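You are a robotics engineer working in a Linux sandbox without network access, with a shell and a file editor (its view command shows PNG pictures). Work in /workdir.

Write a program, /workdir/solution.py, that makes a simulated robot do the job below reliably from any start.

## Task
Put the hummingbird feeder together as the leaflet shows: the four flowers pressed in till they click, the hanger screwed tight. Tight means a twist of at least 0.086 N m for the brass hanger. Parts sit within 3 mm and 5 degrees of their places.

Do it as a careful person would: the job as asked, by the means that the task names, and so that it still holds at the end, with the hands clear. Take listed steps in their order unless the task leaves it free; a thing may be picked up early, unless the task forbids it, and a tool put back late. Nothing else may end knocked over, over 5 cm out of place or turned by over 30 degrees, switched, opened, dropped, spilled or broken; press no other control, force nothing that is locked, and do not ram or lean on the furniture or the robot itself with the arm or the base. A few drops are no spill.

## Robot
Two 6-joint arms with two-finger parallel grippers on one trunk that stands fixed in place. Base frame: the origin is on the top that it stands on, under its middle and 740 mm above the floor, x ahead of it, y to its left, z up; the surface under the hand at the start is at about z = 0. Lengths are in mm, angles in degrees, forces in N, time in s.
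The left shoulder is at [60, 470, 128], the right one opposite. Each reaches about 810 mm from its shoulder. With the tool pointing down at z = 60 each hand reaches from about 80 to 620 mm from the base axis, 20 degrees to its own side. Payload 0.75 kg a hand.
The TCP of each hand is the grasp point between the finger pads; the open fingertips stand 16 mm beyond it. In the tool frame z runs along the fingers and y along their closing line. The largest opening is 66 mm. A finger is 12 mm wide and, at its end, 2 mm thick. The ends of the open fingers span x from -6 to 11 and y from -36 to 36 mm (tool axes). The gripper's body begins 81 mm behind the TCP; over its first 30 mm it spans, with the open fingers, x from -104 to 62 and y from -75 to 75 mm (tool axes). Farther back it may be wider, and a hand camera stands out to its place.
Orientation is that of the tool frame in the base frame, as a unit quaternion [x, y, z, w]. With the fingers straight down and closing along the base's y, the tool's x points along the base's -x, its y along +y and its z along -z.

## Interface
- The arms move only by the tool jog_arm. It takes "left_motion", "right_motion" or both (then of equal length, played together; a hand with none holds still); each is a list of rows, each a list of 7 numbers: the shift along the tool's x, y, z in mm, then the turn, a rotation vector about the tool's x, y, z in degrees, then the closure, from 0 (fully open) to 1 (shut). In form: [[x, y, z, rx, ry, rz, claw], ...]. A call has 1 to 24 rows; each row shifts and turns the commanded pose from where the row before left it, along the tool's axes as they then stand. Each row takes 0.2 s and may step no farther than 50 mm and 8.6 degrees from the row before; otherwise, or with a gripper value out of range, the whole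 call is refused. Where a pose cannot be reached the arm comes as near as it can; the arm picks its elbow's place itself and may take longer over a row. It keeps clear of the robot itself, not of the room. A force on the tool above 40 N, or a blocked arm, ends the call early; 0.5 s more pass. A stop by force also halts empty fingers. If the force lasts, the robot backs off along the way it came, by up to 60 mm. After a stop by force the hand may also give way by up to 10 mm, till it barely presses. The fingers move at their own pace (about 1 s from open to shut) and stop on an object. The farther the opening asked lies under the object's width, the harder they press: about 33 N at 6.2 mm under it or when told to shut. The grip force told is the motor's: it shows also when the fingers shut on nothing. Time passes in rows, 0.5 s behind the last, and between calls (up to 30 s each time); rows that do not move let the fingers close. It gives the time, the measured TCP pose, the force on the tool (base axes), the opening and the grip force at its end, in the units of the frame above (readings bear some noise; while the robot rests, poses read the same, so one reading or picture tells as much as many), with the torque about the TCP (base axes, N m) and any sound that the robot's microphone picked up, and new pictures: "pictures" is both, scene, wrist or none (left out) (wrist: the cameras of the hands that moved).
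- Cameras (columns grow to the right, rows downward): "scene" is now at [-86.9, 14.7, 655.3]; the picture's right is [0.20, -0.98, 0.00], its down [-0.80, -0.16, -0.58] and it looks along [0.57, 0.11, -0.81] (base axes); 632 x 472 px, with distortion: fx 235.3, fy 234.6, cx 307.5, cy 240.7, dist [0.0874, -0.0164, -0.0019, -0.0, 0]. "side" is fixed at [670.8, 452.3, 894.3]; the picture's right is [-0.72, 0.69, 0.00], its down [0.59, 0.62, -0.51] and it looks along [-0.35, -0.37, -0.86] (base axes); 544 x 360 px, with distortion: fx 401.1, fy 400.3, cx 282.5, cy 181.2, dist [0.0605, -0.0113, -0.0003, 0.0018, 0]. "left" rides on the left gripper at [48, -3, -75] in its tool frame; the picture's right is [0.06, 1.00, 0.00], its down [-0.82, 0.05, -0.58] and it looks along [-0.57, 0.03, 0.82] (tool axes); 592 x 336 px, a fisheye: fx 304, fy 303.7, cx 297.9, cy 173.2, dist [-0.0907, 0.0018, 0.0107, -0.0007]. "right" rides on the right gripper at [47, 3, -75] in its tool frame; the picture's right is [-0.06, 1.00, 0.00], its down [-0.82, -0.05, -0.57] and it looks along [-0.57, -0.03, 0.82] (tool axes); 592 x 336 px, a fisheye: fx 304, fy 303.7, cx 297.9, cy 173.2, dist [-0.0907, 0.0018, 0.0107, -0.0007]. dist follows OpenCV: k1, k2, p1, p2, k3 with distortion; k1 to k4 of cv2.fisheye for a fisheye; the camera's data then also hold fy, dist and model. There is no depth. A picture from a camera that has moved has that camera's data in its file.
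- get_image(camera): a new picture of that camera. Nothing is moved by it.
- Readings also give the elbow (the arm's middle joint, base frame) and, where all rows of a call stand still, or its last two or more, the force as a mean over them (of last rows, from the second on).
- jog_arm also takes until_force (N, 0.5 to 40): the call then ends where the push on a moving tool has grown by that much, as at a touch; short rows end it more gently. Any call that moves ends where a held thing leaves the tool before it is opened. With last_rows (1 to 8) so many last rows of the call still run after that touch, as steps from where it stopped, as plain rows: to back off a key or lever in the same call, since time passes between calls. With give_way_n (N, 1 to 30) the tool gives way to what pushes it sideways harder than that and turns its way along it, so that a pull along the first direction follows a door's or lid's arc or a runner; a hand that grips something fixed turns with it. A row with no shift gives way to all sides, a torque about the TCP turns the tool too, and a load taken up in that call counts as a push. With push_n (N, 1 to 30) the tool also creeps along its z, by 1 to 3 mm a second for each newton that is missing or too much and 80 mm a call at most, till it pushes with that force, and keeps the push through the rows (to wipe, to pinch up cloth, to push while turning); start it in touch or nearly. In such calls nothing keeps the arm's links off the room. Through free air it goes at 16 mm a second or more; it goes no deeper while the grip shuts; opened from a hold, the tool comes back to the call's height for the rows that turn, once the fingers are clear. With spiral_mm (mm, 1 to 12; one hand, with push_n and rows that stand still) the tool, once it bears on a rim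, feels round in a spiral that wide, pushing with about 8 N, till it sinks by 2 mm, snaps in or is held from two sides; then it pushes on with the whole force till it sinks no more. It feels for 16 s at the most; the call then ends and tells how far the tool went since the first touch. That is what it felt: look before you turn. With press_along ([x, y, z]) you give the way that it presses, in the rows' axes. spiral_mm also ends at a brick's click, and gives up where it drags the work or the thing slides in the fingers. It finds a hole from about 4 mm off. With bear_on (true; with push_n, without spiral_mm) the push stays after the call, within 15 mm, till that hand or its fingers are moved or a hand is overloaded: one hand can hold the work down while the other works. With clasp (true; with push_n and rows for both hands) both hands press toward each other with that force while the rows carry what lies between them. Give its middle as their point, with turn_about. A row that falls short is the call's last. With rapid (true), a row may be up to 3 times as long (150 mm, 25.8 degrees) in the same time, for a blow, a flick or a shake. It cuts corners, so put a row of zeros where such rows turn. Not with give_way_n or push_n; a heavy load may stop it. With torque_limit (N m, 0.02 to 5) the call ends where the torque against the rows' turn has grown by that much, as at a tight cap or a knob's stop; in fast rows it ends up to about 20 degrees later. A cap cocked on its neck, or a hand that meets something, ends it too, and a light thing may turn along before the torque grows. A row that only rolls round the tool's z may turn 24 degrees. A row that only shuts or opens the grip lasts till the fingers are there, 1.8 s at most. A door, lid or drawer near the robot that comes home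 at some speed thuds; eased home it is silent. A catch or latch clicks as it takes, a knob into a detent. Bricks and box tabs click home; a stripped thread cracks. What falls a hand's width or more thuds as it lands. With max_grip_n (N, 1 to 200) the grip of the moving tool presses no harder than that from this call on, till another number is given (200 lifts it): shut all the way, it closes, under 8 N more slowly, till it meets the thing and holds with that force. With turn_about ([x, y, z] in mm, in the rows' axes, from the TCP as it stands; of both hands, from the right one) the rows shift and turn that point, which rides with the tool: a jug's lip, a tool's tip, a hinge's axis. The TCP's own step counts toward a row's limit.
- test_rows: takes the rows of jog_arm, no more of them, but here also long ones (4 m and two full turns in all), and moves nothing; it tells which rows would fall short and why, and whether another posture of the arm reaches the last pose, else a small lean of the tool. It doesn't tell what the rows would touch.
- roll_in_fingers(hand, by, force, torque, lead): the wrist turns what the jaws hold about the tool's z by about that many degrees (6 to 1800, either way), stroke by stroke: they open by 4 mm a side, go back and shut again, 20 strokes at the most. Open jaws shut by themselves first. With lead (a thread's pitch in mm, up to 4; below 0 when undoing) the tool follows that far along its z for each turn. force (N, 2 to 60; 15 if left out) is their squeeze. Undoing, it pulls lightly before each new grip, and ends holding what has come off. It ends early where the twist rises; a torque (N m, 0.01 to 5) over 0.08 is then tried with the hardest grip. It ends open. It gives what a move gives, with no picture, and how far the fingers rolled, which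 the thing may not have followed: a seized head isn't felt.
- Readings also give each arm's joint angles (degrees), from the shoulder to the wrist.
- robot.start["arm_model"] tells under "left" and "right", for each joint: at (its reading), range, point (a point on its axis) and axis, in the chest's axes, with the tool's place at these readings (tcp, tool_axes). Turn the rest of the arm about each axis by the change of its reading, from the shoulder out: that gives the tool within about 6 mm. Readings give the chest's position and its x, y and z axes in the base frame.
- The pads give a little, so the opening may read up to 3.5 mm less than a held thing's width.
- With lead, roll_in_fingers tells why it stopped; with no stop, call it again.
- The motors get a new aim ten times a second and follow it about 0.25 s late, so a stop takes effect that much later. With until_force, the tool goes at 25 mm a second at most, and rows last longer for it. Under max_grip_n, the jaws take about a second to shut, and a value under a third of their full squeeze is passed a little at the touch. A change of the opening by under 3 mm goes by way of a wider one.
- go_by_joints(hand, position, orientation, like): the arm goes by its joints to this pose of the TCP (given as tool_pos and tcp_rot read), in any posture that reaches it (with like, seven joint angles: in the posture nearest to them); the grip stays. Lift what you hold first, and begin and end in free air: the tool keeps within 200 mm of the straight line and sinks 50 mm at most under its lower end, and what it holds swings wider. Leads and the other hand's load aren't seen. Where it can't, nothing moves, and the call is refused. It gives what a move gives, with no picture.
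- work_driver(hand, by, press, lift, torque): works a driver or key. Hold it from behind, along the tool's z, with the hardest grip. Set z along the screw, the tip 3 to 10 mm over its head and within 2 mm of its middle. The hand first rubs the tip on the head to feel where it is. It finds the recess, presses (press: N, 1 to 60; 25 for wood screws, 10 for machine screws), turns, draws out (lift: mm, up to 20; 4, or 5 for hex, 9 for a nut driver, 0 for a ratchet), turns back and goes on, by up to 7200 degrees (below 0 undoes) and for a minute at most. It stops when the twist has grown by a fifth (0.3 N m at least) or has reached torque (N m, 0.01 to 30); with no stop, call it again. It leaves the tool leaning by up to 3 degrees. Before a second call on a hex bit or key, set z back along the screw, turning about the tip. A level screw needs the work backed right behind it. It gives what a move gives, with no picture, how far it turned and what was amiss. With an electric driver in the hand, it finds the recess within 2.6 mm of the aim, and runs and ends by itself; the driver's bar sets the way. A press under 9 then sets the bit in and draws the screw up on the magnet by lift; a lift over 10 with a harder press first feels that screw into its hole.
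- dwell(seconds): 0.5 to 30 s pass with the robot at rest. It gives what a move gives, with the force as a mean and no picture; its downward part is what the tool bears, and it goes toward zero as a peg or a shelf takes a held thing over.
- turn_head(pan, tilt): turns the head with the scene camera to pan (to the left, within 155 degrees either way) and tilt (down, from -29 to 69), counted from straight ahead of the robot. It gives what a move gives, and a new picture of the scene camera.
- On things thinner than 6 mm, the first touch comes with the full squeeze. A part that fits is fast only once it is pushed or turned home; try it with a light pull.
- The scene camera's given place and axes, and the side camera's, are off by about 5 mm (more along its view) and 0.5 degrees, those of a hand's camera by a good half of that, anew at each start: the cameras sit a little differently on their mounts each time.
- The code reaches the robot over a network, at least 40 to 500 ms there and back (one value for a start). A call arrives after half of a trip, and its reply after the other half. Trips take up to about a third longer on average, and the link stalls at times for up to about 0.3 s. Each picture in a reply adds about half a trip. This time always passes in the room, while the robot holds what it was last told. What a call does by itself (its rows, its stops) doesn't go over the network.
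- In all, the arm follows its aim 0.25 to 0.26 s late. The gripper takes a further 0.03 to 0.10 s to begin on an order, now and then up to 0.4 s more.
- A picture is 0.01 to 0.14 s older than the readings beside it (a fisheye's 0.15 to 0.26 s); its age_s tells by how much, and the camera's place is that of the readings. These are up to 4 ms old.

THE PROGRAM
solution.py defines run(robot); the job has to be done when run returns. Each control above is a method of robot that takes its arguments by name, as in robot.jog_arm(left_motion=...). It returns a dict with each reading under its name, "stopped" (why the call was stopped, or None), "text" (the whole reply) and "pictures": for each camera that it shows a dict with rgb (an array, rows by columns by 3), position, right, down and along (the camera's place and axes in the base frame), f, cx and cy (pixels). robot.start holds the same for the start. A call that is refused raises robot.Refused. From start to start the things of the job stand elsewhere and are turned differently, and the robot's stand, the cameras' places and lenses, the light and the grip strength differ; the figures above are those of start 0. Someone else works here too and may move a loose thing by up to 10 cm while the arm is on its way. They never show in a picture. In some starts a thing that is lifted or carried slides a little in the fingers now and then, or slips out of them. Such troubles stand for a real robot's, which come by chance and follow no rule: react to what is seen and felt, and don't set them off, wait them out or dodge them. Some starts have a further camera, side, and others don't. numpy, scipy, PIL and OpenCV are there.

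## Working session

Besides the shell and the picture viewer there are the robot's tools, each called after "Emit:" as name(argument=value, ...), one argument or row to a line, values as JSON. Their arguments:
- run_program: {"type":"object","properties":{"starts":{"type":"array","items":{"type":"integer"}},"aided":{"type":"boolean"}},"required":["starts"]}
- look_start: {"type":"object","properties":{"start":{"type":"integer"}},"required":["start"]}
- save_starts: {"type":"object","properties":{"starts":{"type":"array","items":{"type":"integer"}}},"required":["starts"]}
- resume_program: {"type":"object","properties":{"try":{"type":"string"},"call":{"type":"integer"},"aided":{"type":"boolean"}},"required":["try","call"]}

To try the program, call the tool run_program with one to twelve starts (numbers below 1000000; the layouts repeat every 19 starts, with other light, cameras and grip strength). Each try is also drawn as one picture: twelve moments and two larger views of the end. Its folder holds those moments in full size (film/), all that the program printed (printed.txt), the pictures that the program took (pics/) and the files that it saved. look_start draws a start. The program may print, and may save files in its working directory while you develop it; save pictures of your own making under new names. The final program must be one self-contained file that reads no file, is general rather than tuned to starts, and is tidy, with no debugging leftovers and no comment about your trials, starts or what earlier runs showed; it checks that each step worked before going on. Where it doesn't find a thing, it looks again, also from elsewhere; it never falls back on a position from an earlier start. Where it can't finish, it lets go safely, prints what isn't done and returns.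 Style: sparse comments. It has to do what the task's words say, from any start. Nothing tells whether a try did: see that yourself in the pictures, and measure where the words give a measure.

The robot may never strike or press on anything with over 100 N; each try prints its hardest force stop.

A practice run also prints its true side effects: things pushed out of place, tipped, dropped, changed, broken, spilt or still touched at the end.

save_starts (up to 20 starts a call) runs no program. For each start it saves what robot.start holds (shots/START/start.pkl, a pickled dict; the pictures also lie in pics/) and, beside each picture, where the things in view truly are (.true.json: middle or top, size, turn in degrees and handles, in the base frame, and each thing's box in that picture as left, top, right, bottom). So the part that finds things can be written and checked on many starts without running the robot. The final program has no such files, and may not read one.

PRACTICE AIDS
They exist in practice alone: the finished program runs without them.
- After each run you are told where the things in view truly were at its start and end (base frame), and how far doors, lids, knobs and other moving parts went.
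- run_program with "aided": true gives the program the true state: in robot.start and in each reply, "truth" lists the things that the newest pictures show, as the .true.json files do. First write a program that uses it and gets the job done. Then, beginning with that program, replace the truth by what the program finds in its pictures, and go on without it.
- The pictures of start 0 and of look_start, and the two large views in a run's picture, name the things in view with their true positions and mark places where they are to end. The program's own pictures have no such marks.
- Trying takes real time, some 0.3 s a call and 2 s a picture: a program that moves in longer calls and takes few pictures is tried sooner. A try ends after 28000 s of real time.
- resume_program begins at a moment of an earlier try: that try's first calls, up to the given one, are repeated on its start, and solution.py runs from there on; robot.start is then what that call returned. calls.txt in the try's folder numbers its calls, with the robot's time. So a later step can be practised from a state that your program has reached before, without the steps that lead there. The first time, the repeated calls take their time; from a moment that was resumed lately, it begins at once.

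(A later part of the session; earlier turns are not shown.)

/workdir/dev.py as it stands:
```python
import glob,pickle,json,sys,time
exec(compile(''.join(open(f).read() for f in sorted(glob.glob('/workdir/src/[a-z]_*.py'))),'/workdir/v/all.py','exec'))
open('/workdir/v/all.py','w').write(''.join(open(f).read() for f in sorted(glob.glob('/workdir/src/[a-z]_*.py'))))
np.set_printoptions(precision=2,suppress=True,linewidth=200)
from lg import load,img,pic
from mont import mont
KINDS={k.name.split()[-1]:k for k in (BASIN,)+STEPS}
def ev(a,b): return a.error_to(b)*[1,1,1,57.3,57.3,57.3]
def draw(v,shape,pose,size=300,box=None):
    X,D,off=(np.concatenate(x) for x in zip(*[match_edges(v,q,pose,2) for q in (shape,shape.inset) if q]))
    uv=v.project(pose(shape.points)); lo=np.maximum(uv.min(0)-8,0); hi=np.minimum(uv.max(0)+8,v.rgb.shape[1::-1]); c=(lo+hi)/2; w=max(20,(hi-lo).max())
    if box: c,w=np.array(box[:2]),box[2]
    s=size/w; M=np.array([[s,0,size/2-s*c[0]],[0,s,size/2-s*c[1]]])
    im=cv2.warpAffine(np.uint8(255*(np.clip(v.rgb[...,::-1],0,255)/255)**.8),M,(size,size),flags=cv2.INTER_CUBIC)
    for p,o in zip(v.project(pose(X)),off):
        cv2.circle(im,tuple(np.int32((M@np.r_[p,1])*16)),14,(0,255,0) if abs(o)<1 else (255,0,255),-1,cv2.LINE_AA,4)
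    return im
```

View /workdir/v/a.png

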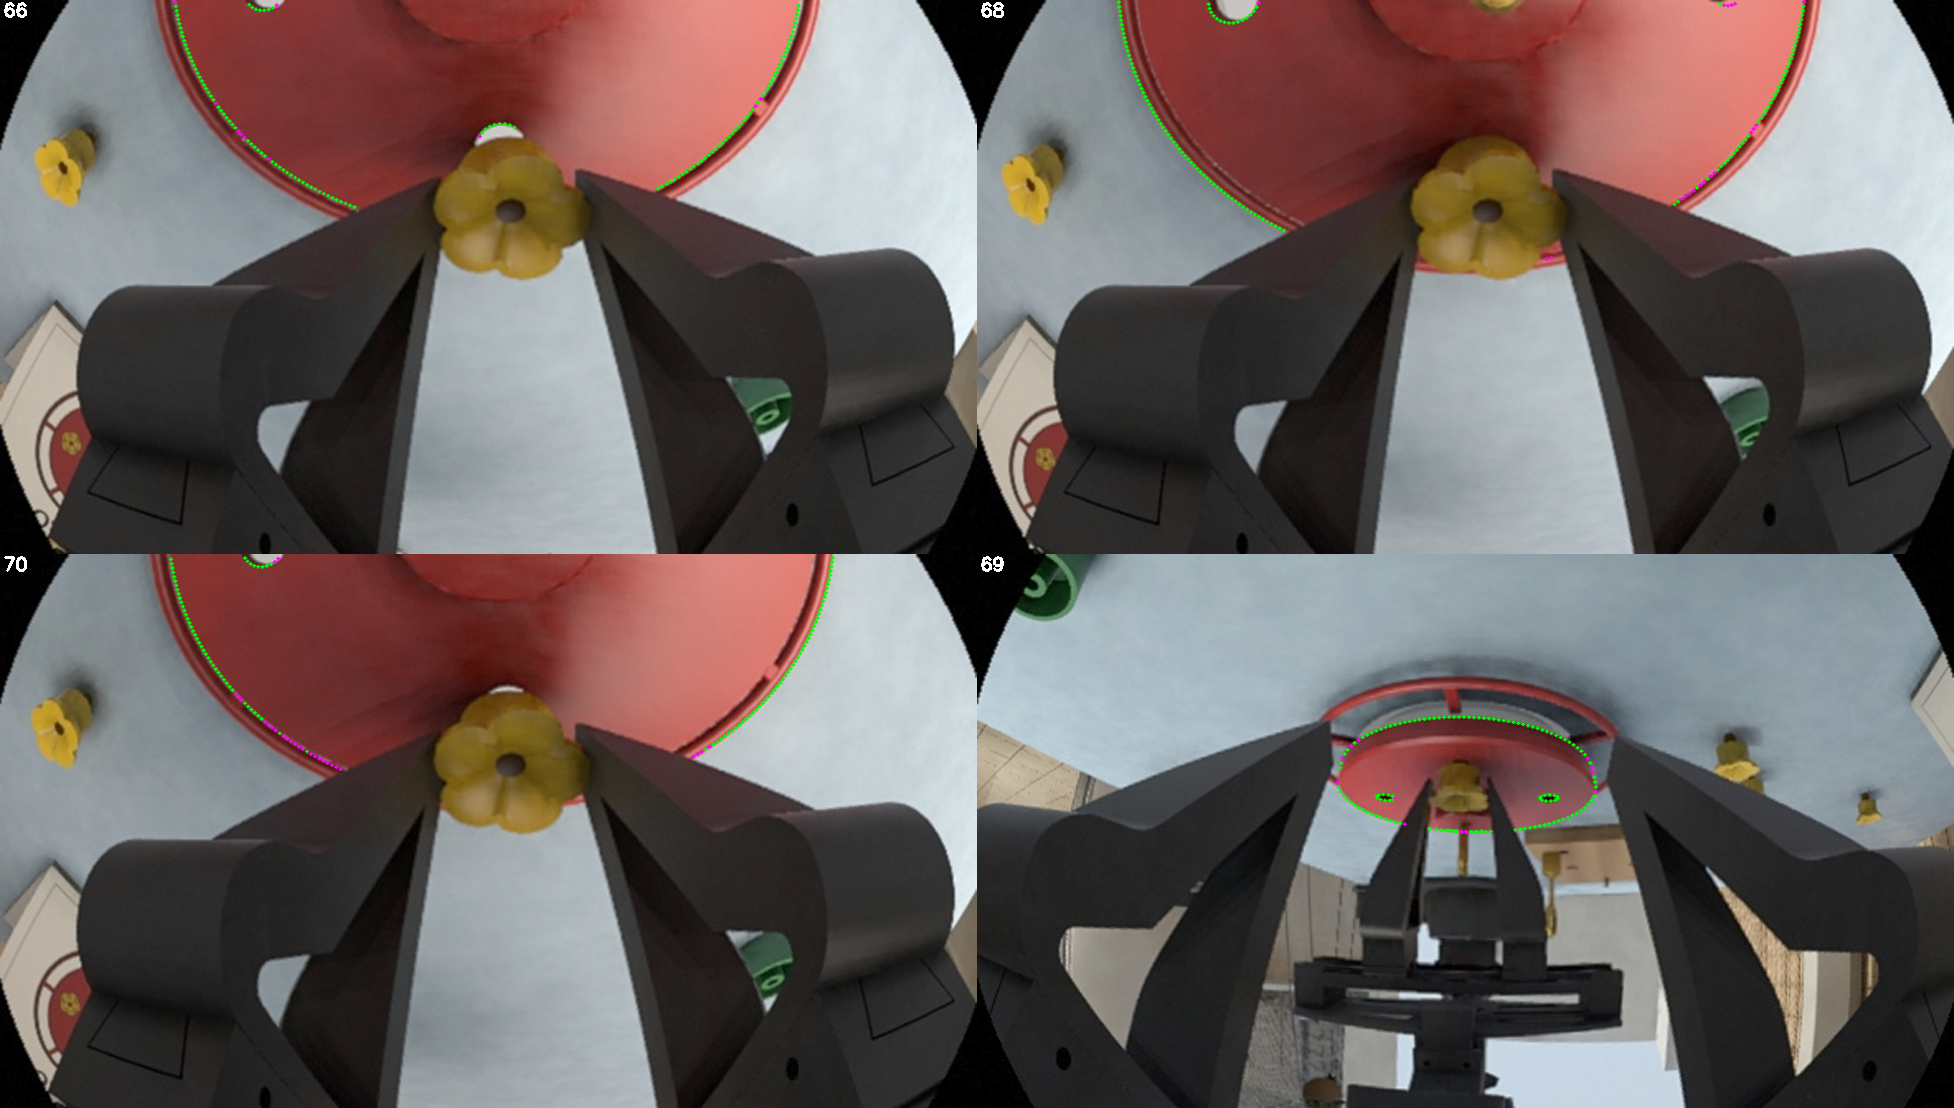

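```bash
cd /workdir && grep -v "locate\|check_hold" runs/013_start45/notes.txt | cut -c1-260 | sed -n '60,175p'
```

```text
[43 68s p18]  lift left
[44 70s p18]   line -> left <220.9 44.1 89.4 y108 t179.9> err [-0.   1.7 -5.9  0.6  0.4 -0.1] F [-0.7 -0.1 -5.6]
[45 70s p19]  plan -> 0 (grip63 0) <220.0 10.0 0.0 y0 t0.0> <220.8 7.1 71.0 y105 t180.0> True
[45 70s p19]  set_down left <220.0 10.0 0.0 y0 t0.0> <220.8 7.1 71.0 y105 t180.0>
[46 72s p19]   travel -> left <221.2 5.6 90.3 y105 t179.6> err [-0.7  0.9  1.2 -0.3  0.  -0.2] [-69.9  29.3  74.2  -1.3  78.4   4.8]
[48 74s p20]   line -> left <221.2 5.6 76.3 y105 t179.6> err [ 1.  -1.   2.9 -0.3 -0.2 -0.1] F [-0.1 -1.   1.1]
[49 76s p20]   line -> left <221.2 5.6 68.3 y105 t179.6> err [ 0.5 -0.2  1.1 -0.1 -0.  -0. ] F [-2.2  2.5  3.1]
[49 76s p20]   forget basin<220.5 9.7 0.0 y15 t0.0>
[49 76s p20]   let_go left
[50 77s p20]    press -> left 2 <221.7 6.3 69.1 y105 t179.6> F [-1.2  4.8 -1.7] 
[51 79s p20]    open -> left 30 30.20
[52 81s p20]    line -> left <221.9 6.0 114.2 y105 t179.5> err [ 0.5  0.7 -3.6  0.7  0.1 -0.1] F [ 0.3  0.1 -3.6]
[52 81s p20] advance cover
[52 81s p20]  survey cover
[53 86s p20]   travel -> left <300.0 470.1 228.0 y180 t180.0> err [ 0.7 -1.1  2.3 -0.1 -0.6  0.5] [  0.6 -22.8 112.5  -0.9  91.5  -0.4]
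[54 87s p21]   inspect [222.  15.  12.] (basin)
[55 90s p21]    travel -> left <174.1 160.5 150.5 y110 t155.0> err [ 1.6  0.3 -0.3  0.2 -0.  -0.1] [-68.4 -18.  127.7  -1.5  47.4   1.9]
[56 90s p22]    recognise -> [222.   9.  12.] (p22 basin fit<221.9 9.9 -0.2 y26 t0.3> 0.88/186)
[56 90s p22]    register -> basin<221.5 9.9 0.0 y23 t0.0> (true [219.  12.  39.] -105.00 0 (0.00 78.00) err [ 2.5 -2.1 -0.5]) [-0.8 -0.  -0.1  0.8 -1.8 -0.3] [ 0.4 -0.3  0.2 -1.5 -0.5 -2.2]
[56 90s p22]  basin_spot -> [220.  10.   0.] 0.87 1.21
[56 90s p22]  plan -> 0 (grip22 0) <221.5 9.9 20.0 y0 t0.0> <222.3 7.0 51.0 y105 t180.0> True
[56 90s p22]  grasp left cover<321.6 277.2 0.0 y79 t0.0> grip22 <322.6 274.4 31.0 y109 t180.0>
[57 93s p22]   travel -> left <322.6 274.4 91.0 y109 t180.0> err [ 0.7  1.1  0.6 -0.  -0.1 -0. ] [-35.7   0.1 117.1  -0.8  64.6  34.9]
[59 95s p23]   line -> left <322.0 273.6 52.6 y109 t180.0> err [ 0.1 -0.1  0.2 -0.  -0.1 -0.1] F [ 1.8 -0.5  2. ]
[61 97s p24]   line -> left <321.5 273.4 30.8 y109 t180.0> err [ 0.  -0.2  0.3 -0.2  0.   0.2] F [ 1.3 -1.1  3. ]
[61 97s p24]   close_on left cover<320.6 276.3 -0.2 y79 t0.3> <321.5 273.4 30.8 y109 t180.0>
[63 99s p25]    line -> left <322.4 273.8 30.8 y109 t180.0> err [-0.4  0.3 -0.   0.1 -0.1 -0.2] F [ 3.1 -2.8 -2.3]
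[64 100s p25]    open -> left 0 34.20
[64 100s p25]  lift left
[65 102s p25]   line -> left <321.6 274.4 50.9 y109 t179.8> err [-1.5  1.3 -2.   0.5  0.4  0. ] F [-1.3  0.4 -4.9]
[66 102s p26]  plan -> 0 (grip22 0) <221.5 9.9 20.0 y0 t0.0> <222.3 7.0 51.0 y105 t180.0> True
[66 102s p26]  mount left <221.5 9.9 20.0 y0 t0.0> <222.3 7.0 51.0 y105 t180.0>
[67 105s p26]   travel -> left <223.2 5.9 116.8 y112 t179.4> err [-4.6 -1.4  1.  -0.1  0.1 -0.1] [-70.1  28.8  70.   -1.4  83.5  -2.6]
[69 112s p26]   travel -> right <133.6 -121.6 87.5 y-124 t125.0> err [-1.  -0.7 -2.4 -0.4  0.3 -0.4] [  94.5   -6.6  147.3 -101.9   32.1  132.9]
[69 112s p26]   enter left basin<221.5 9.9 0.0 y23 t0.0> <0.0 0.0 68.0 y-23 t0.0>
[69 112s p26]    line_up left basin<221.5 9.9 0.0 y23 t0.0> <0.0 0.0 68.0 y-23 t0.0>
[71 112s p28]     measure -> cover<215.9 4.8 87.4 y83 t0.4> basin<223.0 12.8 0.0 y14 t0.0> rel <-8.8 -6.1 87.4 y69 t0.4> (true [216.  10. 101.] -97.00 1 (87.00 116.00) err [ 0.  -5.2  0.5]) (true [219.  12.  39.] -105.00 0 (0.00 78.00) err [ 4.   0.8 -0.5])
[72 114s p28]     line -> left <225.5 10.8 101.6 y103 t179.6> err [ 2.2 -0.4 -0.3 -0.1 -0.   0.3] F [ 2.7 -8.7  0.5]
[74 114s p30]     measure -> cover<227.9 13.7 72.0 y75 t0.3> basin<221.1 9.4 0.0 y14 t0.0> rel <7.6 2.5 72.0 y60 t0.3> (true [226.  16.  86.] -106.00 0 (71.00 100.00) err [ 1.8 -2.3  0.1]) (true [219.  12.  39.] -105.00 0 (0.00 78.00) err [ 2.1 -2.6 -0.5])
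[75 116s p30]     line -> left <221.6 4.0 101.2 y104 t179.7> err [ 0.2  0.6  0.4 -0.2 -0.3  0.2] F [-2.6  9.3 -1.7]
[77 116s p32]     measure -> cover<221.5 8.3 72.3 y74 t0.3> basin<221.1 8.8 0.0 y14 t0.0> rel <0.3 -0.7 72.3 y60 t0.3> (true [220.   9.  86.] -106.00 1 (71.00 101.00) err [ 1.5 -0.7  0.4]) (true [219.  12.  39.] -105.00 0 (0.00 78.00) err [ 2.1 -3.2 -0.5])
[80 120s p32]     nudge -> left [-0.3  0.1 -0.3] [ 0.2 -0.3  0.2]
[81 121s p32]    dip -> left 10.31 [ 0.3 -1.7 -1.7] F [-3.4  9.2  4.9]
[83 121s p34]    measure -> cover<222.0 6.2 70.3 y75 t0.1> basin<220.7 7.5 0.0 y14 t0.0> rel <0.9 -1.5 70.3 y60 t0.1> (true [220.   6.  84.] -106.00 1 (69.00 99.00) err [2.  0.3 0.4]) (true [219.  12.  39.] -105.00 0 (0.00 78.00) err [ 1.7 -4.5 -0.5])
[84 123s p34]    line_up left basin<220.7 7.5 0.0 y14 t0.0> <0.0 0.0 68.0 y-23 t0.0>
[86 123s p36]     measure -> cover<221.2 0.3 73.2 y74 t0.7> basin<221.5 11.3 0.0 y14 t0.0> rel <-3.1 -10.6 73.2 y59 t0.7> (true [220.   4.  87.] -105.00 1 (71.00 102.00) err [ 1.1 -3.5  0.3]) (true [219.  12.  39.] -105.00 0 (0.00 78.00) err [ 2.5 -0.7 -0.5])
[87 125s p36]     line -> left <222.7 7.7 101.1 y104 t179.8> err [ 0.1 -1.4 -2.   0.2  0.1 -0. ] F [ 2.7 -9.  -1. ]
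[89 125s p38]     measure -> cover<222.2 9.4 70.0 y74 t0.4> basin<221.4 9.8 0.0 y15 t0.0> rel <0.7 -0.5 70.0 y60 t0.4> (true [220.  11.  84.] -105.00 0 (69.00 98.00) err [ 2.2 -1.6  0.1]) (true [219.  12.  39.] -105.00 0 (0.00 78.00) err [ 2.4 -2.2 -0.5])
[92 129s p38]     nudge -> left [-0.6 -0.1  2. ] [ 0.1 -0.5 -2.5]
[93 131s p38]    dip -> left 8.04 [-0.5 -1.  -5. ] F [-1.  -1.2  2.3]
[95 131s p40]    measure -> cover<221.3 4.7 65.4 y76 t0.8> basin<222.8 8.9 0.0 y14 t0.0> rel <-2.5 -3.7 65.4 y61 t0.8> (true [220.   8.  79.] -105.00 1 (62.00 95.00) err [ 1.4 -3.2  0.5]) (true [220.   9.  39.] -105.00 0 (0.00 78.00) err [ 2.8 -0.1 -0.5])
[96 132s p40]    line_up left basin<222.8 8.9 0.0 y14 t0.0> <0.1 -0.7 68.0 y-23 t0.0>
[98 132s p42]     measure -> cover<221.6 3.1 70.8 y75 t1.5> basin<223.0 8.8 0.0 y14 t0.0> rel <-2.7 -5.2 70.8 y61 t1.5> (true [221.   7.  84.] -104.00 2 (68.00 100.00) err [ 0.7 -3.6  0.9]) (true [220.   9.  39.] -105.00 0 (0.00 78.00) err [ 3.  -0.2 -0.5])
[101 136s p42]     nudge -> left [1.7 4.6 1.2] [ 0.4  0.6 -0.6]
[103 136s p44]     measure -> cover<224.1 7.1 71.3 y75 t0.7> basin<223.0 9.5 0.0 y14 t0.0> rel <0.5 -2.7 71.3 y61 t0.7> (true [223.  11.  85.] -104.00 1 (69.00 100.00) err [ 1.1 -3.8  0.4]) (true [220.  10.  39.] -105.00 0 (0.00 78.00) err [ 3.  -0.5 -0.5])
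[106 140s p44]     nudge -> left [-0.7  1.4  0.7] [ 1.2  0.4 -0.6]
[108 140s p46]     measure -> cover<224.6 7.1 71.7 y76 t0.8> basin<223.0 9.4 0.0 y14 t0.0> rel <1.0 -2.6 71.7 y61 t0.8> (true [223.  11.  85.] -104.00 1 (70.00 101.00) err [ 1.6 -3.7  0.8]) (true [220.  10.  39.] -105.00 0 (0.00 78.00) err [ 3.  -0.6 -0.5])
[111 144s p46]     nudge -> left [-1.2  1.2  0.3] [0.6 0.4 0.3]
[113 144s p48]     measure -> cover<224.2 7.2 72.3 y76 t0.7> basin<223.2 9.4 0.0 y14 t0.0> rel <0.4 -2.3 72.3 y61 t0.7> (true [222.  11.  86.] -104.00 1 (70.00 101.00) err [ 2.2 -3.6  0.4]) (true [220.  10.  39.] -105.00 0 (0.00 78.00) err [ 3.2 -0.6 -0.5])
[116 148s p48]     nudge -> left [-0.6  1.1 -0.3] [-0.5 -0.7  0.4]
[117 150s p48]    dip -> left 10.35 [  0.4   1.2 -10.3] F [-1.2  3.4  0.7]
[119 150s p50]    measure -> cover<224.3 7.0 62.7 y76 t0.1> basin<224.7 9.6 0.0 y14 t0.0> rel <-1.1 -2.4 62.7 y62 t0.1> (true [223.  10.  76.] -104.00 0 (61.00 91.00) err [ 1.3 -3.1  0.8]) (true [222.  10.  39.] -105.00 0 (0.00 78.00) err [ 2.7 -0.4 -0.5])
[120 153s p50]   line -> left <225.8 6.2 47.8 y103 t179.8> err [ 0.4 -0.3  2.4 -0.2 -0.3  0.2] F [-0.5 -1.   1.7]
[121 155s p50]   press -> left 7 <226.2 5.9 49.7 y103 t179.8> F [ 0.3 -2.4  2.9] 
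[121 155s p50]   let_go left
[122 156s p50]    press -> left 2 <226.3 5.4 49.5 y103 t179.5> F [ 1.9 -6.5  2.2] 
[123 158s p50]    open -> left 56 55.80
[124 160s p50]    line -> left <226.3 5.7 94.5 y103 t179.5> err [-0.5  1.3 -3.3  0.3  0.2 -0.1] F [-0.5  0.9 -3.4]
[124 160s p50]   accept left cover<224.7 9.6 20.0 y75 t0.4> basin<224.7 9.6 0.0 y14 t0.0> <0.0 0.0 20.0 y-23 t0.0> 2.50
[126 160s p52]    measure -> cover<226.2 7.4 20.9 y74 t1.6> basin<225.5 8.8 0.0 y15 t0.0> rel <0.4 -1.5 20.9 y59 t1.6> (true [224.  10.  34.] -105.00 0 (20.00 48.00) err [ 2.1 -2.3  1. ]) (true [223.  10.  39.] -105.00 0 (0.00 78.00) err [ 2.5 -1.2 -0.5])
[126 160s p52] advance flower
[126 160s p52]  survey flower
[127 166s p52]   travel -> left <300.0 470.1 228.0 y180 t180.0> err [-0.7  0.5  3.5 -0.1 -0.4  0.1] [  1.  -22.9 112.3  -0.9  92.    0.4]
[128 171s p52]   travel -> right <300.0 -469.9 228.0 y180 t180.0> err [-1.  -2.1  0.7 -0.5 -0.3 -0.2] [ -0.5 -22.7 112.5   1.   90.4   2.3]
[129 172s p53]  basin_spot -> [220.  10.   0.] 0.87 1.48
[129 172s p53]  plan -> 1 (grip22 10) <238.9 54.9 23.0 y0 t0.0> <239.3 56.4 52.9 y-105 t170.0> True
[129 172s p53]  grasp right flower<242.8 -126.7 -0.9 y0 t0.6> grip22 <242.9 -128.0 29.0 y90 t170.0>
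[130 178s p53]   travel -> right <242.8 -117.6 88.1 y90 t170.0> err [-0.1  0.1 -0.9  0.1  0.1  0.2] [ 64.4  18.2  93.6  -2.8  77.8 157.8]
[132 180s p54]   line -> right <242.4 -122.2 52.1 y90 t170.0> err [ 1.3  0.3 -0.3 -0.1 -0.1 -0.2] F [-0.3  0.3  2.6]
[134 181s p55]   line -> right <242.7 -125.6 30.5 y90 t170.0> err [ 0.7 -1.  -0.2  0.   0.  -0.1] F [0.5 0.9 2.4]
[134 181s p55]   close_on right flower<242.7 -123.8 0.6 y0 t0.6> <242.7 -125.6 30.5 y90 t170.0>
[136 183s p56]    line -> right <242.5 -125.7 30.7 y90 t170.0> err [-0.3 -0.6 -0.7 -0.  -0.  -0.2] F [ 3.4  5.  -1.2]
[137 184s p56]    open -> right 0 26.80
[137 184s p56]  lift right
[138 185s p56]   line -> right <241.9 -126.7 50.1 y90 t169.9> err [-0.1 -0.7 -2.1 -0.5  0.1 -0.1] F [-0.2 -0.9 -3.8]
[139 185s p57]  plan -> 1 (grip22 10) <238.9 54.9 23.0 y0 t0.0> <239.3 56.4 52.9 y-105 t170.0> True
[139 185s p57]  mount right <238.9 54.9 23.0 y0 t0.0> <239.3 56.4 52.9 y-105 t170.0>
[141 193s p57]   travel -> right <239.5 57.0 79.6 y-105 t169.7> err [-1.1  0.6  3.2  0.6 -0.1  0.2] [70.6 36.3 64.6  2.7 68.8 -2.4]
[142 198s p57]   travel -> left <296.8 190.5 106.6 y68 t140.0> err [-0.4 -1.  -1.4  0.1 -0.4 -0.3] [ -28.9    3.3  120.4  -47.8   61.8 -251.5]
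[142 198s p57]   enter right cover<225.5 8.8 20.0 y74 t0.0> <48.0 0.0 12.0 y-74 t0.0>
[142 198s p57]    line_up right cover<225.5 8.8 20.0 y74 t0.0> <48.0 0.0 12.0 y-74 t0.0>
[144 198s p59]     measure -> flower<238.0 55.3 50.7 y166 t1.0> cover<226.0 7.9 20.0 y74 t0.0> rel <48.9 1.6 30.7 y92 t1.0> (true [236.  57.  63.] -104.00 0 (51.00 75.00) err [ 1.2 -1.7  0. ]) (true [224.  10.  34.] -105.00 0 (20.00 48.00) err [ 2.  -2.1  0.1]
[145 200s p59]     line -> right <239.7 56.4 66.5 y-105 t170.3> err [-0.6 -1.6 -2.2 -0.3  0.1  0. ] F [-2.7 -4.5  1.2]
[147 200s p61]     measure -> flower<239.3 52.2 34.4 y165 t0.7> cover<226.1 8.1 20.0 y75 t0.0> rel <46.0 -1.6 14.4 y90 t0.7> (true [237.  54.  46.] -104.00 1 (34.00 59.00) err [ 1.7 -1.5  0.8]) (true [224.  10.  34.] -105.00 0 (20.00 48.00) err [ 2.1 -1.9  0.1
[150 204s p61]     nudge -> right [-0.8  3.   1.6] [ 1.8  2.3 -3. ]
[152 204s p63]     measure -> flower<240.8 56.7 33.0 y166 t1.1> cover<225.8 7.6 20.0 y74 t0.0> rel <51.3 -1.0 13.0 y91 t1.1> (true [239.  59.  45.] -104.00 0 (33.00 57.00) err [ 1.  -2.4  0.3]) (true [224.  10.  34.] -105.00 0 (20.00 48.00) err [ 1.8 -2.4  0.1
[153 206s p63]     line -> right <239.6 56.3 66.3 y-105 t170.7> err [ 1.1  0.2  1.3 -0.  -0.  -0.1] F [-2.6 -9.1 -0.3]
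[155 206s p65]     measure -> flower<240.6 53.7 37.6 y165 t1.0> cover<226.2 7.9 20.0 y75 t0.0> rel <48.0 -2.1 17.6 y90 t1.0> (true [238.  56.  50.] -104.00 1 (37.00 62.00) err [ 1.8 -2.  -0.1]) (true [224.  10.  34.] -105.00 0 (20.00 48.00) err [ 2.2 -2.1  0.1
[158 210s p65]     nudge -> right [-1.8  1.1 -1.6] [-0.9  0.6  1.5]
[160 210s p67]     measure -> flower<238.4 55.1 37.5 y165 t1.2> cover<226.6 8.0 20.0 y75 t0.0> rel <48.5 0.7 17.5 y90 t1.2> (true [236.  57.  50.] -104.00 1 (37.00 62.00) err [ 1.6 -1.5 -0.2]) (true [224.  10.  34.] -105.00 0 (20.00 48.00) err [ 2.6 -2.   0.1]
[163 214s p67]     nudge -> right [ 0.8 -0.  -1.5] [ 0.3 -0.8  0.7]
[164 216s p67]    dip -> right 11.51 [  0.4  -1.2 -10.1] F [-2.5 -6.7  0.5]
[166 216s p69]    measure -> flower<238.5 51.2 26.5 y167 t4.7> cover<224.1 8.4 20.0 y75 t0.0> rel <45.1 -2.7 6.5 y92 t4.7> (true [237.  55.  40.] -104.00 2 (27.00 52.00) err [ 1.7 -3.2 -1.2]) (true [224.  10.  34.] -105.00 0 (20.00 48.00) err [ 0.1 -1.6  0.1])
[167 217s p69]    line_up right cover<224.1 8.4 20.0 y75 t0.0> <48.0 0.0 12.0 y-74 t0.0>
[169 217s p71]     measure -> flower<238.6 52.5 31.3 y166 t1.6> cover<225.1 8.0 20.0 y75 t0.0> rel <46.5 -1.1 11.3 y91 t1.6> (true [237.  57.  45.] -104.00 1 (32.00 57.00) err [ 0.7 -4.1 -1.4]) (true [224.  10.  34.] -105.00 0 (20.00 48.00) err [ 1.1 -2.   0.1
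[170 219s p71]     line -> right <239.7 58.2 68.0 y-106 t170.2> err [-0.1  0.5 -4.1 -0.3  0.1 -0.1] F [ 3.  10.3 -0.5]
[172 219s p73]     measure -> flower<239.0 56.1 33.6 y165 t0.7> cover<226.0 6.9 20.0 y75 t0.0> rel <50.9 0.1 13.6 y90 t0.7> (true [237.  58.  46.] -104.00 2 (33.00 58.00) err [ 1.4 -1.7 -0. ]) (true [224.  10.  34.] -105.00 0 (20.00 48.00) err [ 2.  -3.1  0.1]
[173 220s p73]     line -> right <239.2 55.5 66.4 y-106 t170.3> err [ 0.2  0.3 -2.3 -0.3  0.5  0.1] F [ 3.7 11.1 -0.7]
[175 220s p75]     measure -> flower<238.6 53.0 34.1 y165 t1.3> cover<225.9 7.2 20.0 y75 t0.0> rel <47.5 -0.5 14.1 y90 t1.3> (true [237.  55.  46.] -104.00 2 (33.00 59.00) err [ 1.2 -1.8  0.5]) (true [224.  10.  34.] -105.00 0 (20.00 48.00) err [ 1.9 -2.8  0.1
[176 222s p75]     nudge -> right [-0.1  1.3  1.9] [-0.2 -0.2 -2.1]
[177 224s p75]    dip -> right 8.12 [-2.2 -0.6 -5.5] F [-1.8 -7.2  0.3]
[179 224s p77]    measure -> flower<236.5 50.1 27.2 y167 t5.4> cover<224.0 7.6 20.0 y73 t0.0> rel <44.3 0.4 7.2 y94 t5.4> (true [235.  54.  41.] -105.00 2 (28.00 53.00) err [ 2.  -3.8 -1.4]) (true [224.   8.  34.] -106.00 0 (20.00 48.00) err [ 0.  -0.4  0.1])
[180 225s p77]    line_up right cover<224.0 7.6 20.0 y73 t0.0> <48.1 -0.7 12.0 y-74 t0.0>
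[182 225s p79]     measure -> flower<236.9 50.0 30.0 y165 t0.6> cover<225.0 6.6 20.0 y74 t0.0> rel <45.0 0.5 10.0 y91 t0.6> (true [235.  54.  43.] -105.00 1 (31.00 56.00) err [ 1.2 -3.7 -0.7]) (true [224.   8.  34.] -106.00 0 (20.00 48.00) err [ 1.  -1.4  0.1]
[183 227s p79]     line -> right <240.5 56.3 67.6 y-106 t170.1> err [-0.6 -0.3 -1.5 -0.1 -0.1  0.1] F [-3.4 -4.6 -2.2]
[185 227s p81]     measure -> flower<239.6 53.5 35.8 y165 t0.6> cover<225.8 5.5 20.0 y75 t0.0> rel <49.9 -0.8 15.8 y90 t0.6> (true [238.  56.  48.] -105.00 1 (35.00 61.00) err [ 1.  -2.4  0.1]) (true [224.   8.  34.] -106.00 0 (20.00 48.00) err [ 1.8 -2.5  0.1
```

```bash
cd /workdir && ls exp old; grep -l spiral exp/* old/* runs/*/solution.py 2>/dev/null; grep -h -i "spiral" runs/*/notes.txt runs/*/calls.txt 2>/dev/null | cut -c1-300 | head -20
```

```text
exp:
base0.py
e4.py
e5.py
e6.py
e7.py
e8.py
e9.py
logger.py
resume.py

old:
src1
```

```bash
cd /workdir && grep -v "locate\|check_hold" runs/013_start45/notes.txt | cut -c1-250 | sed -n '176,250p' | grep -v "line_up"; for s in 42 44; do echo == $s; grep "dip ->\|nudge\|enter\|accept" runs/013_start$s/notes.txt | cut -c1-150; done
```

```text
[188 231s p81]     nudge -> right [-0.4 -1.1  0.2] [ 0.6 -1.1 -0.2]
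[189 233s p81]    dip -> right 9.78 [ 0.3 -3.1 -2.8] F [-1.8 -5.9 -0.1]
[191 233s p83]    measure -> flower<240.1 48.7 33.4 y165 t2.8> cover<225.2 5.9 20.0 y75 t0.0> rel <45.2 -3.3 13.4 y90 t2.8> (true [238.  52.  45.] -104.00 2 (32.00 58.00) err [ 1.8 -2.6  0.7]) (true [224.   8.  34.] -106.00 0 (20.00 48.00) err [ 1.2 
[194 235s p85]     measure -> flower<242.0 50.7 39.7 y165 t0.5> cover<225.5 5.8 20.0 y75 t0.0> rel <47.6 -4.2 19.7 y90 t0.5> (true [240.  53.  52.] -104.00 1 (39.00 64.00) err [ 1.3 -2.   0. ]) (true [224.   8.  34.] -106.00 0 (20.00 48.00) err [ 1.5
[195 236s p85]     line -> right <238.4 55.4 66.7 y-106 t170.0> err [ 0.6 -0.2  1.  -0.1 -0.1  0.1] F [ 3.9  9.6 -0.8]
[197 236s p87]     measure -> flower<238.7 52.6 37.6 y165 t0.5> cover<225.6 5.3 20.0 y75 t0.0> rel <49.0 -0.2 17.6 y90 t0.5> (true [237.  55.  50.] -104.00 1 (37.00 62.00) err [ 1.  -2.4 -0.1]) (true [224.   8.  34.] -106.00 0 (20.00 48.00) err [ 1.6
[200 240s p87]     nudge -> right [-0.8  0.3 -1.6] [-1.5 -0.2  0.3]
[201 242s p87]    dip -> right 11.56 [ -2.5  -0.2 -10.1] F [-0.8 -5.   0.2]
[203 242s p89]    measure -> flower<235.9 49.5 26.8 y167 t4.7> cover<223.8 6.8 20.0 y74 t0.0> rel <44.3 0.4 6.8 y93 t4.7> (true [235.  54.  40.] -105.00 1 (27.00 53.00) err [ 1.3 -4.4 -0.8]) (true [224.   8.  34.] -106.00 0 (20.00 48.00) err [-0.2 -1
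[206 244s p91]     measure -> flower<236.3 51.4 34.1 y166 t1.8> cover<224.4 6.7 20.0 y74 t0.0> rel <46.2 0.8 14.1 y92 t1.8> (true [235.  55.  48.] -105.00 1 (35.00 60.00) err [ 0.5 -3.8 -1.6]) (true [223.   8.  34.] -105.00 0 (20.00 48.00) err [ 1.4 
[209 248s p91]     nudge -> right [1.4 1.2 1.9] [-0.8  0.2 -1.3]
[211 248s p93]     measure -> flower<237.4 53.2 36.3 y165 t1.2> cover<225.5 5.4 20.0 y75 t0.0> rel <49.2 0.9 16.3 y90 t1.2> (true [235.  55.  48.] -105.00 1 (36.00 61.00) err [ 1.7 -1.8  0.6]) (true [223.   8.  34.] -105.00 0 (20.00 48.00) err [ 2.5 
[214 252s p93]     nudge -> right [ 0.6 -1.8 -0.3] [-0.1  1.1  0.4]
[216 252s p95]     measure -> flower<238.3 51.5 36.8 y164 t0.8> cover<225.6 5.2 20.0 y75 t0.0> rel <48.0 -0.4 16.8 y89 t0.8> (true [236.  54.  49.] -105.00 1 (37.00 61.00) err [ 1.5 -2.4  0.1]) (true [223.   8.  34.] -105.00 0 (20.00 48.00) err [ 2.6
[219 256s p95]     nudge -> right [-0.3 -0.3 -0.8] [-0.2 -0.5  1.3]
[220 258s p95]    dip -> right 10.76 [-0.3 -0.8 -6.6] F [-0.8 -2.7  2.6]
[222 258s p97]    measure -> flower<237.5 47.0 27.8 y165 t2.0> cover<225.3 8.2 20.0 y75 t0.0> rel <40.6 -1.4 7.8 y91 t2.0> (true [237.  53.  42.] -105.00 1 (30.00 54.00) err [-0.1 -6.3 -1.9]) (true [223.   8.  34.] -105.00 0 (20.00 48.00) err [2.3 0.
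[225 259s p99]     measure -> flower<237.6 47.1 33.3 y165 t3.3> cover<225.4 8.7 20.0 y74 t0.0> rel <40.3 -1.4 13.3 y91 t3.3> (true [237.  52.  48.] -105.00 0 (36.00 60.00) err [-0.1 -5.5 -2.4]) (true [223.   8.  34.] -105.00 0 (20.00 48.00) err [2.4 
[226 261s p99]     line -> right <240.8 63.0 68.8 y-106 t172.9> err [-0.8 -0.7  3.7  0.6 -0.4 -0.3] F [-2.5 -9.6 -1.5]
[228 261s p101]     measure -> flower<240.4 58.2 42.3 y164 t2.9> cover<225.0 5.0 20.0 y74 t0.0> rel <55.4 -0.1 22.3 y90 t2.9> (true [238.  61.  55.] -105.00 2 (42.00 67.00) err [ 1.6 -2.  -0.4]) (true [223.   8.  34.] -105.00 0 (20.00 48.00) err [ 2.
[229 263s p101]     line -> right <239.8 54.2 66.6 y-106 t169.5> err [-0.  -0.6 -2.1 -0.5  0.1  0. ] F [ 3.8 10.1 -1.1]
[231 263s p103]     measure -> flower<239.7 50.7 34.4 y164 t0.3> cover<225.2 5.3 20.0 y75 t0.0> rel <47.7 -2.2 14.4 y89 t0.3> (true [238.  53.  46.] -105.00 1 (34.00 59.00) err [ 1.  -2.1  0.7]) (true [223.   8.  34.] -105.00 0 (20.00 48.00) err [ 2.
[234 267s p103]     nudge -> right [-1.   2.3  1.6] [-0.9  0.1 -1.7]
[236 267s p105]     measure -> flower<238.4 52.4 34.5 y164 t1.2> cover<225.3 4.8 20.0 y75 t0.0> rel <49.4 -0.5 14.5 y89 t1.2> (true [237.  55.  46.] -105.00 1 (34.00 59.00) err [ 0.7 -2.6  0.8]) (true [223.   8.  34.] -105.00 0 (20.00 48.00) err [ 2.
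[239 271s p105]     nudge -> right [0.2 0.2 1.5] [-0.   0.5 -0.8]
[240 273s p105]    dip -> right 8.48 [-0.2  1.2 -3.7] F [-0.5 -0.9  1.9]
[242 273s p107]    measure -> flower<238.5 51.5 29.6 y165 t1.0> cover<225.0 5.6 20.0 y74 t0.0> rel <47.8 -0.8 9.6 y90 t1.0> (true [237.  55.  43.] -105.00 1 (30.00 55.00) err [ 0.7 -3.5 -1.1]) (true [223.   8.  34.] -105.00 0 (20.00 48.00) err [ 2.  
[243 274s p107]   line -> right <239.4 55.1 53.2 y-106 t170.1> err [-0.5 -0.7  2.9  0.3 -0.1  0.2] F [ -4.4 -10.1  -0.7]
[244 276s p107]    >> heard: snap
[244 276s p107]   press -> right 9 <239.5 53.2 53.4 y-106 t170.3> F [0.7 6.  5.8] snap
[244 276s p107]   let_go right
[245 277s p107]    press -> right 2 <239.4 53.0 53.4 y-106 t170.3> F [0.6 4.  1.5] snap
[246 278s p107]    open -> right 46 45.80
[247 280s p107]    line -> right <238.3 45.0 97.5 y-106 t170.3> err [-0.3  0.2 -1.7 -0.3  0.2 -0.1] F [ 0.5  1.5 -3.1]
[247 280s p107]   accept right flower<237.8 51.9 23.0 y165 t0.3> cover<225.0 5.6 20.0 y74 t0.0> <48.0 0.0 3.0 y-74 t0.0> 2.50
[249 280s p109]    measure -> flower<238.8 50.0 23.4 y165 t0.6> cover<225.4 3.9 20.0 y75 t0.0> rel <47.9 -0.7 3.4 y91 t0.6> (true [237.  53.  35.] -105.00 0 (23.00 47.00) err [ 1.2 -3.   0.7]) (true [224.   6.  34.] -106.00 0 (20.00 48.00) err [ 1.4 
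[249 280s p109] advance flower
[249 280s p109]  survey flower
[249 280s p109]    SETBACK no clear way for the left arm
[249 280s p109] recover left
[249 280s p109] recover right
[249 280s p109] advance flower
[249 280s p109]  survey flower
[249 280s p109]    SETBACK no clear way for the left arm
[249 280s p109] recover left
[249 280s p109] recover right
[249 280s p109] advance flower
[249 280s p109]  survey flower
[249 280s p109]    SETBACK no clear way for the left arm
[249 280s p109] recover left
[249 280s p109] recover right
[249 280s p109] advance flower
[249 280s p109]  survey flower
[249 280s p109]    SETBACK no clear way for the left arm
[249 280s p109] recover left
[249 280s p109] recover right
[249 280s p109] advance flower
[249 280s p109]  survey flower
[249 280s p109]    SETBACK no clear way for the left arm
[249 280s p109] recover left
[249 280s p109] recover right
[249 280s p109] advance flower
[249 280s p109]  survey flower
[249 280s p109]    SETBACK no clear way for the left arm
[249 280s p109] recover left
[249 280s p109] recover right
[249 280s p109] advance flower
[249 280s p109]  survey flower
[249 280s p109]    SETBACK no clear way for the left arm
[249 280s p109] recover left
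[249 280s p109] recover right
[249 280s p109] advance flower
== 42
[72 112s p27]   enter left basin<221.0 1.9 0.0 y-1 t0.0> <0.0 0.0 68.0 y1 t0.0>
[80 118s p31]     nudge -> left [-0.8 -0.4  2. ] [ 0.   0.8 -1.4]
[81 120s p31]    dip -> left 7.96 [-0.4 -0.4 -4.8] F [-1.  -0.2  2.3]
[88 129s p33]   accept left cover<221.5 4.7 20.0 y29 t0.1> basin<221.5 4.7 0.0 y-1 t0.0> <0.0 0.0 20.0 y1 t0.0> 2.50
[106 162s p40]   enter right cover<222.6 6.0 20.0 y28 t0.0> <-48.0 0.0 12.0 y-28 t0.0>
[114 168s p44]     nudge -> right [-0.1 -0.5 -0.5] [-0.4 -0.4 -0.7]
[115 170s p44]    dip -> right 10.54 [ -0.7  -1.7 -10.7] F [ 0.1 -1.1  2.4]
[121 176s p46]   accept right flower<179.7 -14.3 23.0 y-17 t0.1> cover<222.4 7.7 20.0 y27 t0.0> <-48.0 0.0 3.0 y-28 t0.0> 2.50
== 44
[71 111s p27]   enter left basin<220.8 11.7 0.0 y15 t0.0> <0.0 0.0 68.0 y-15 t0.0>
[82 118s p33]     nudge -> left [ 1.6  2.1 -0.3] [ 0.3 -0.8 -1.8]
[87 122s p35]     nudge -> left [1.7 0.1 1.4] [ 0.   0.1 -2.2]
[92 126s p37]     nudge -> left [3.1 0.7 1.6] [ 0.8  0.7 -3. ]
[93 128s p37]    dip -> left 8.38 [ 3.2  2.5 -7.9] F [-0.9  5.  -1.4]
[100 137s p39]   accept left cover<220.0 10.1 20.0 y46 t0.5> basin<220.0 10.1 0.0 y15 t0.0> <0.0 0.0 20.0 y-15 t0.0> 2.50
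[116 167s p46]   enter right cover<219.3 10.9 20.0 y44 t0.0> <-48.0 0.0 12.0 y-44 t0.0>
[133 177s p56]     nudge -> right [-0.9  1.1  0.7] [ 0.3 -0.1 -0.1]
[134 179s p56]    dip -> right 9.33 [-1.7 -0.3 -7.2] F [0.7 0.5 2. ]
[140 185s p58]   accept right flower<184.5 -22.7 23.0 y45 t0.2> cover<218.9 10.8 20.0 y44 t0.0> <-48.0 0.0 3.0 y-44 t0.0> 2.50
```

```bash
cd /workdir && python3 show.py runs/013_start45 31-34 43 44 47 48 50 && grep "locate\|check_hold" runs/013_start45/notes.txt | sed -n '14,60p' | cut -c1-170
```

```text
[62 97s p25]    locate -> p25 cover fit<321.6 276.8 -0.2 y78 t0.5> 0.88/232
[66 102s p26]  check_hold -> p26 cover fit<319.2 278.3 17.9 y80 t0.3> 0.85/202 in hand <4.1 0.1 30.9 y29 t179.4> w 33.90
[71 112s p28]      check_hold -> p27 cover fit<217.1 7.5 86.1 y83 t0.1> 0.88/205 in hand <4.1 0.1 30.9 y29 t179.4> w 33.90
[71 112s p28]      locate -> p27 cover fit<217.1 7.5 86.1 y83 t0.1> 0.88/205
[71 112s p28]      locate -> p27 basin fit<221.5 9.9 0.0 y23 t0.0> 0.00/0
[71 112s p28]      locate -> p28 cover fit<213.6 0.5 88.0 y84 t0.8> 0.83/115
[71 112s p28]      locate -> p28 basin fit<221.7 10.4 0.8 y14 t0.2> 0.95/227
[74 114s p30]      check_hold -> p29 cover fit<227.2 12.8 70.4 y75 t0.4> 0.86/191 in hand <4.1 0.1 30.9 y29 t179.5> w 33.90
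[74 114s p30]      locate -> p29 cover fit<227.2 12.8 70.4 y75 t0.4> 0.86/191
[74 114s p30]      locate -> p29 basin fit<223.0 12.8 0.0 y14 t0.0> 0.00/0
[74 114s p30]      locate -> p30 cover fit<228.9 15.0 72.7 y75 t0.5> 0.79/104
[74 114s p30]      locate -> p30 basin fit<221.8 10.6 0.6 y14 t0.3> 0.95/212
[77 116s p32]      check_hold -> p31 cover fit<221.0 6.7 70.6 y74 t0.5> 0.83/187 in hand <4.0 0.3 30.9 y30 t179.6> w 33.90
[77 116s p32]      locate -> p31 cover fit<220.9 6.7 70.6 y74 t0.5> 0.84/190
[77 116s p32]      locate -> p31 basin fit<221.1 9.4 0.0 y14 t0.0> 0.00/0
[77 116s p32]      locate -> p32 cover fit<222.7 11.1 73.3 y97 t0.3> 0.76/103
[77 116s p32]      locate -> p32 basin fit<221.6 10.8 1.0 y14 t0.3> 0.97/215
[83 121s p34]     check_hold -> p33 cover fit<221.1 3.2 69.0 y75 t0.5> 0.88/200 in hand <4.1 0.1 30.9 y29 t179.5> w 33.90
[83 121s p34]     locate -> p33 cover fit<221.1 3.2 69.0 y75 t0.5> 0.88/199
[83 121s p34]     locate -> p33 basin fit<221.1 8.8 0.0 y14 t0.0> 0.00/0
[83 121s p34]     locate -> p34 cover fit<223.8 10.7 71.2 y69 t0.4> 0.76/104
[83 121s p34]     locate -> p34 basin fit<221.6 10.8 0.9 y14 t0.3> 0.96/209
[86 123s p36]      check_hold -> p35 cover fit<221.2 1.2 71.5 y74 t0.9> 0.86/205 in hand <4.2 0.2 30.9 y30 t179.6> w 33.90
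[86 123s p36]      locate -> p35 cover fit<221.2 1.2 71.5 y74 t0.9> 0.87/206
[86 123s p36]      locate -> p35 basin fit<220.7 7.5 0.0 y14 t0.0> 0.00/0
[86 123s p36]      locate -> p36 cover fit<221.1 -0.2 74.1 y39 t0.4> 0.77/102
[86 123s p36]      locate -> p36 basin fit<221.4 10.7 0.9 y14 t0.2> 0.95/208
[89 125s p38]      check_hold -> p37 cover fit<222.0 8.6 68.1 y74 t0.2> 0.86/192 in hand <4.2 0.2 30.9 y30 t179.7> w 33.90
[89 125s p38]      locate -> p37 cover fit<222.0 8.6 68.1 y74 t0.1> 0.84/187
[89 125s p38]      locate -> p37 basin fit<221.5 11.3 0.0 y14 t0.0> 0.00/0
[89 125s p38]      locate -> p38 cover fit<222.9 11.2 70.9 y89 t0.8> 0.76/102
[89 125s p38]      locate -> p38 basin fit<221.6 11.0 0.8 y15 t0.3> 0.91/198
[95 131s p40]     check_hold -> p39 cover fit<221.3 5.6 63.2 y76 t0.9> 0.88/195 in hand <4.2 0.1 30.9 y29 t179.6> w 33.90
[95 131s p40]     locate -> p39 cover fit<221.3 5.6 63.2 y76 t0.8> 0.88/196
[95 131s p40]     locate -> p39 basin fit<221.4 9.8 0.0 y15 t0.0> 0.00/0
[95 131s p40]     locate -> p40 cover fit<221.0 3.3 66.1 y82 t0.6> 0.79/103
[95 131s p40]     locate -> p40 basin fit<222.7 8.2 0.7 y14 t0.3> 0.94/201
[98 132s p42]      check_hold -> p41 cover fit<221.8 4.2 68.7 y75 t1.7> 0.86/198 in hand <4.1 0.2 30.9 y30 t179.7> w 33.90
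[98 132s p42]      locate -> p41 cover fit<221.8 4.2 68.7 y75 t1.7> 0.85/197
[98 132s p42]      locate -> p41 basin fit<222.8 8.9 0.0 y14 t0.0> 0.00/0
[98 132s p42]      locate -> p42 cover fit<221.1 1.4 71.7 y90 t1.2> 0.84/111
[98 132s p42]      locate -> p42 basin fit<222.8 7.9 0.8 y14 t0.3> 0.93/207
[103 136s p44]      check_hold -> p43 cover fit<223.9 7.7 69.7 y75 t0.9> 0.86/195 in hand <4.2 0.2 30.9 y30 t179.7> w 33.90
[103 136s p44]      locate -> p43 cover fit<223.9 7.7 69.7 y75 t0.9> 0.85/193
[103 136s p44]      locate -> p43 basin fit<223.0 8.8 0.0 y14 t0.0> 0.00/0
[103 136s p44]      locate -> p44 cover fit<224.3 6.3 72.1 y76 t0.4> 0.80/107
[103 136s p44]      locate -> p44 basin fit<223.3 9.2 0.7 y14 t0.3> 0.93/205
```

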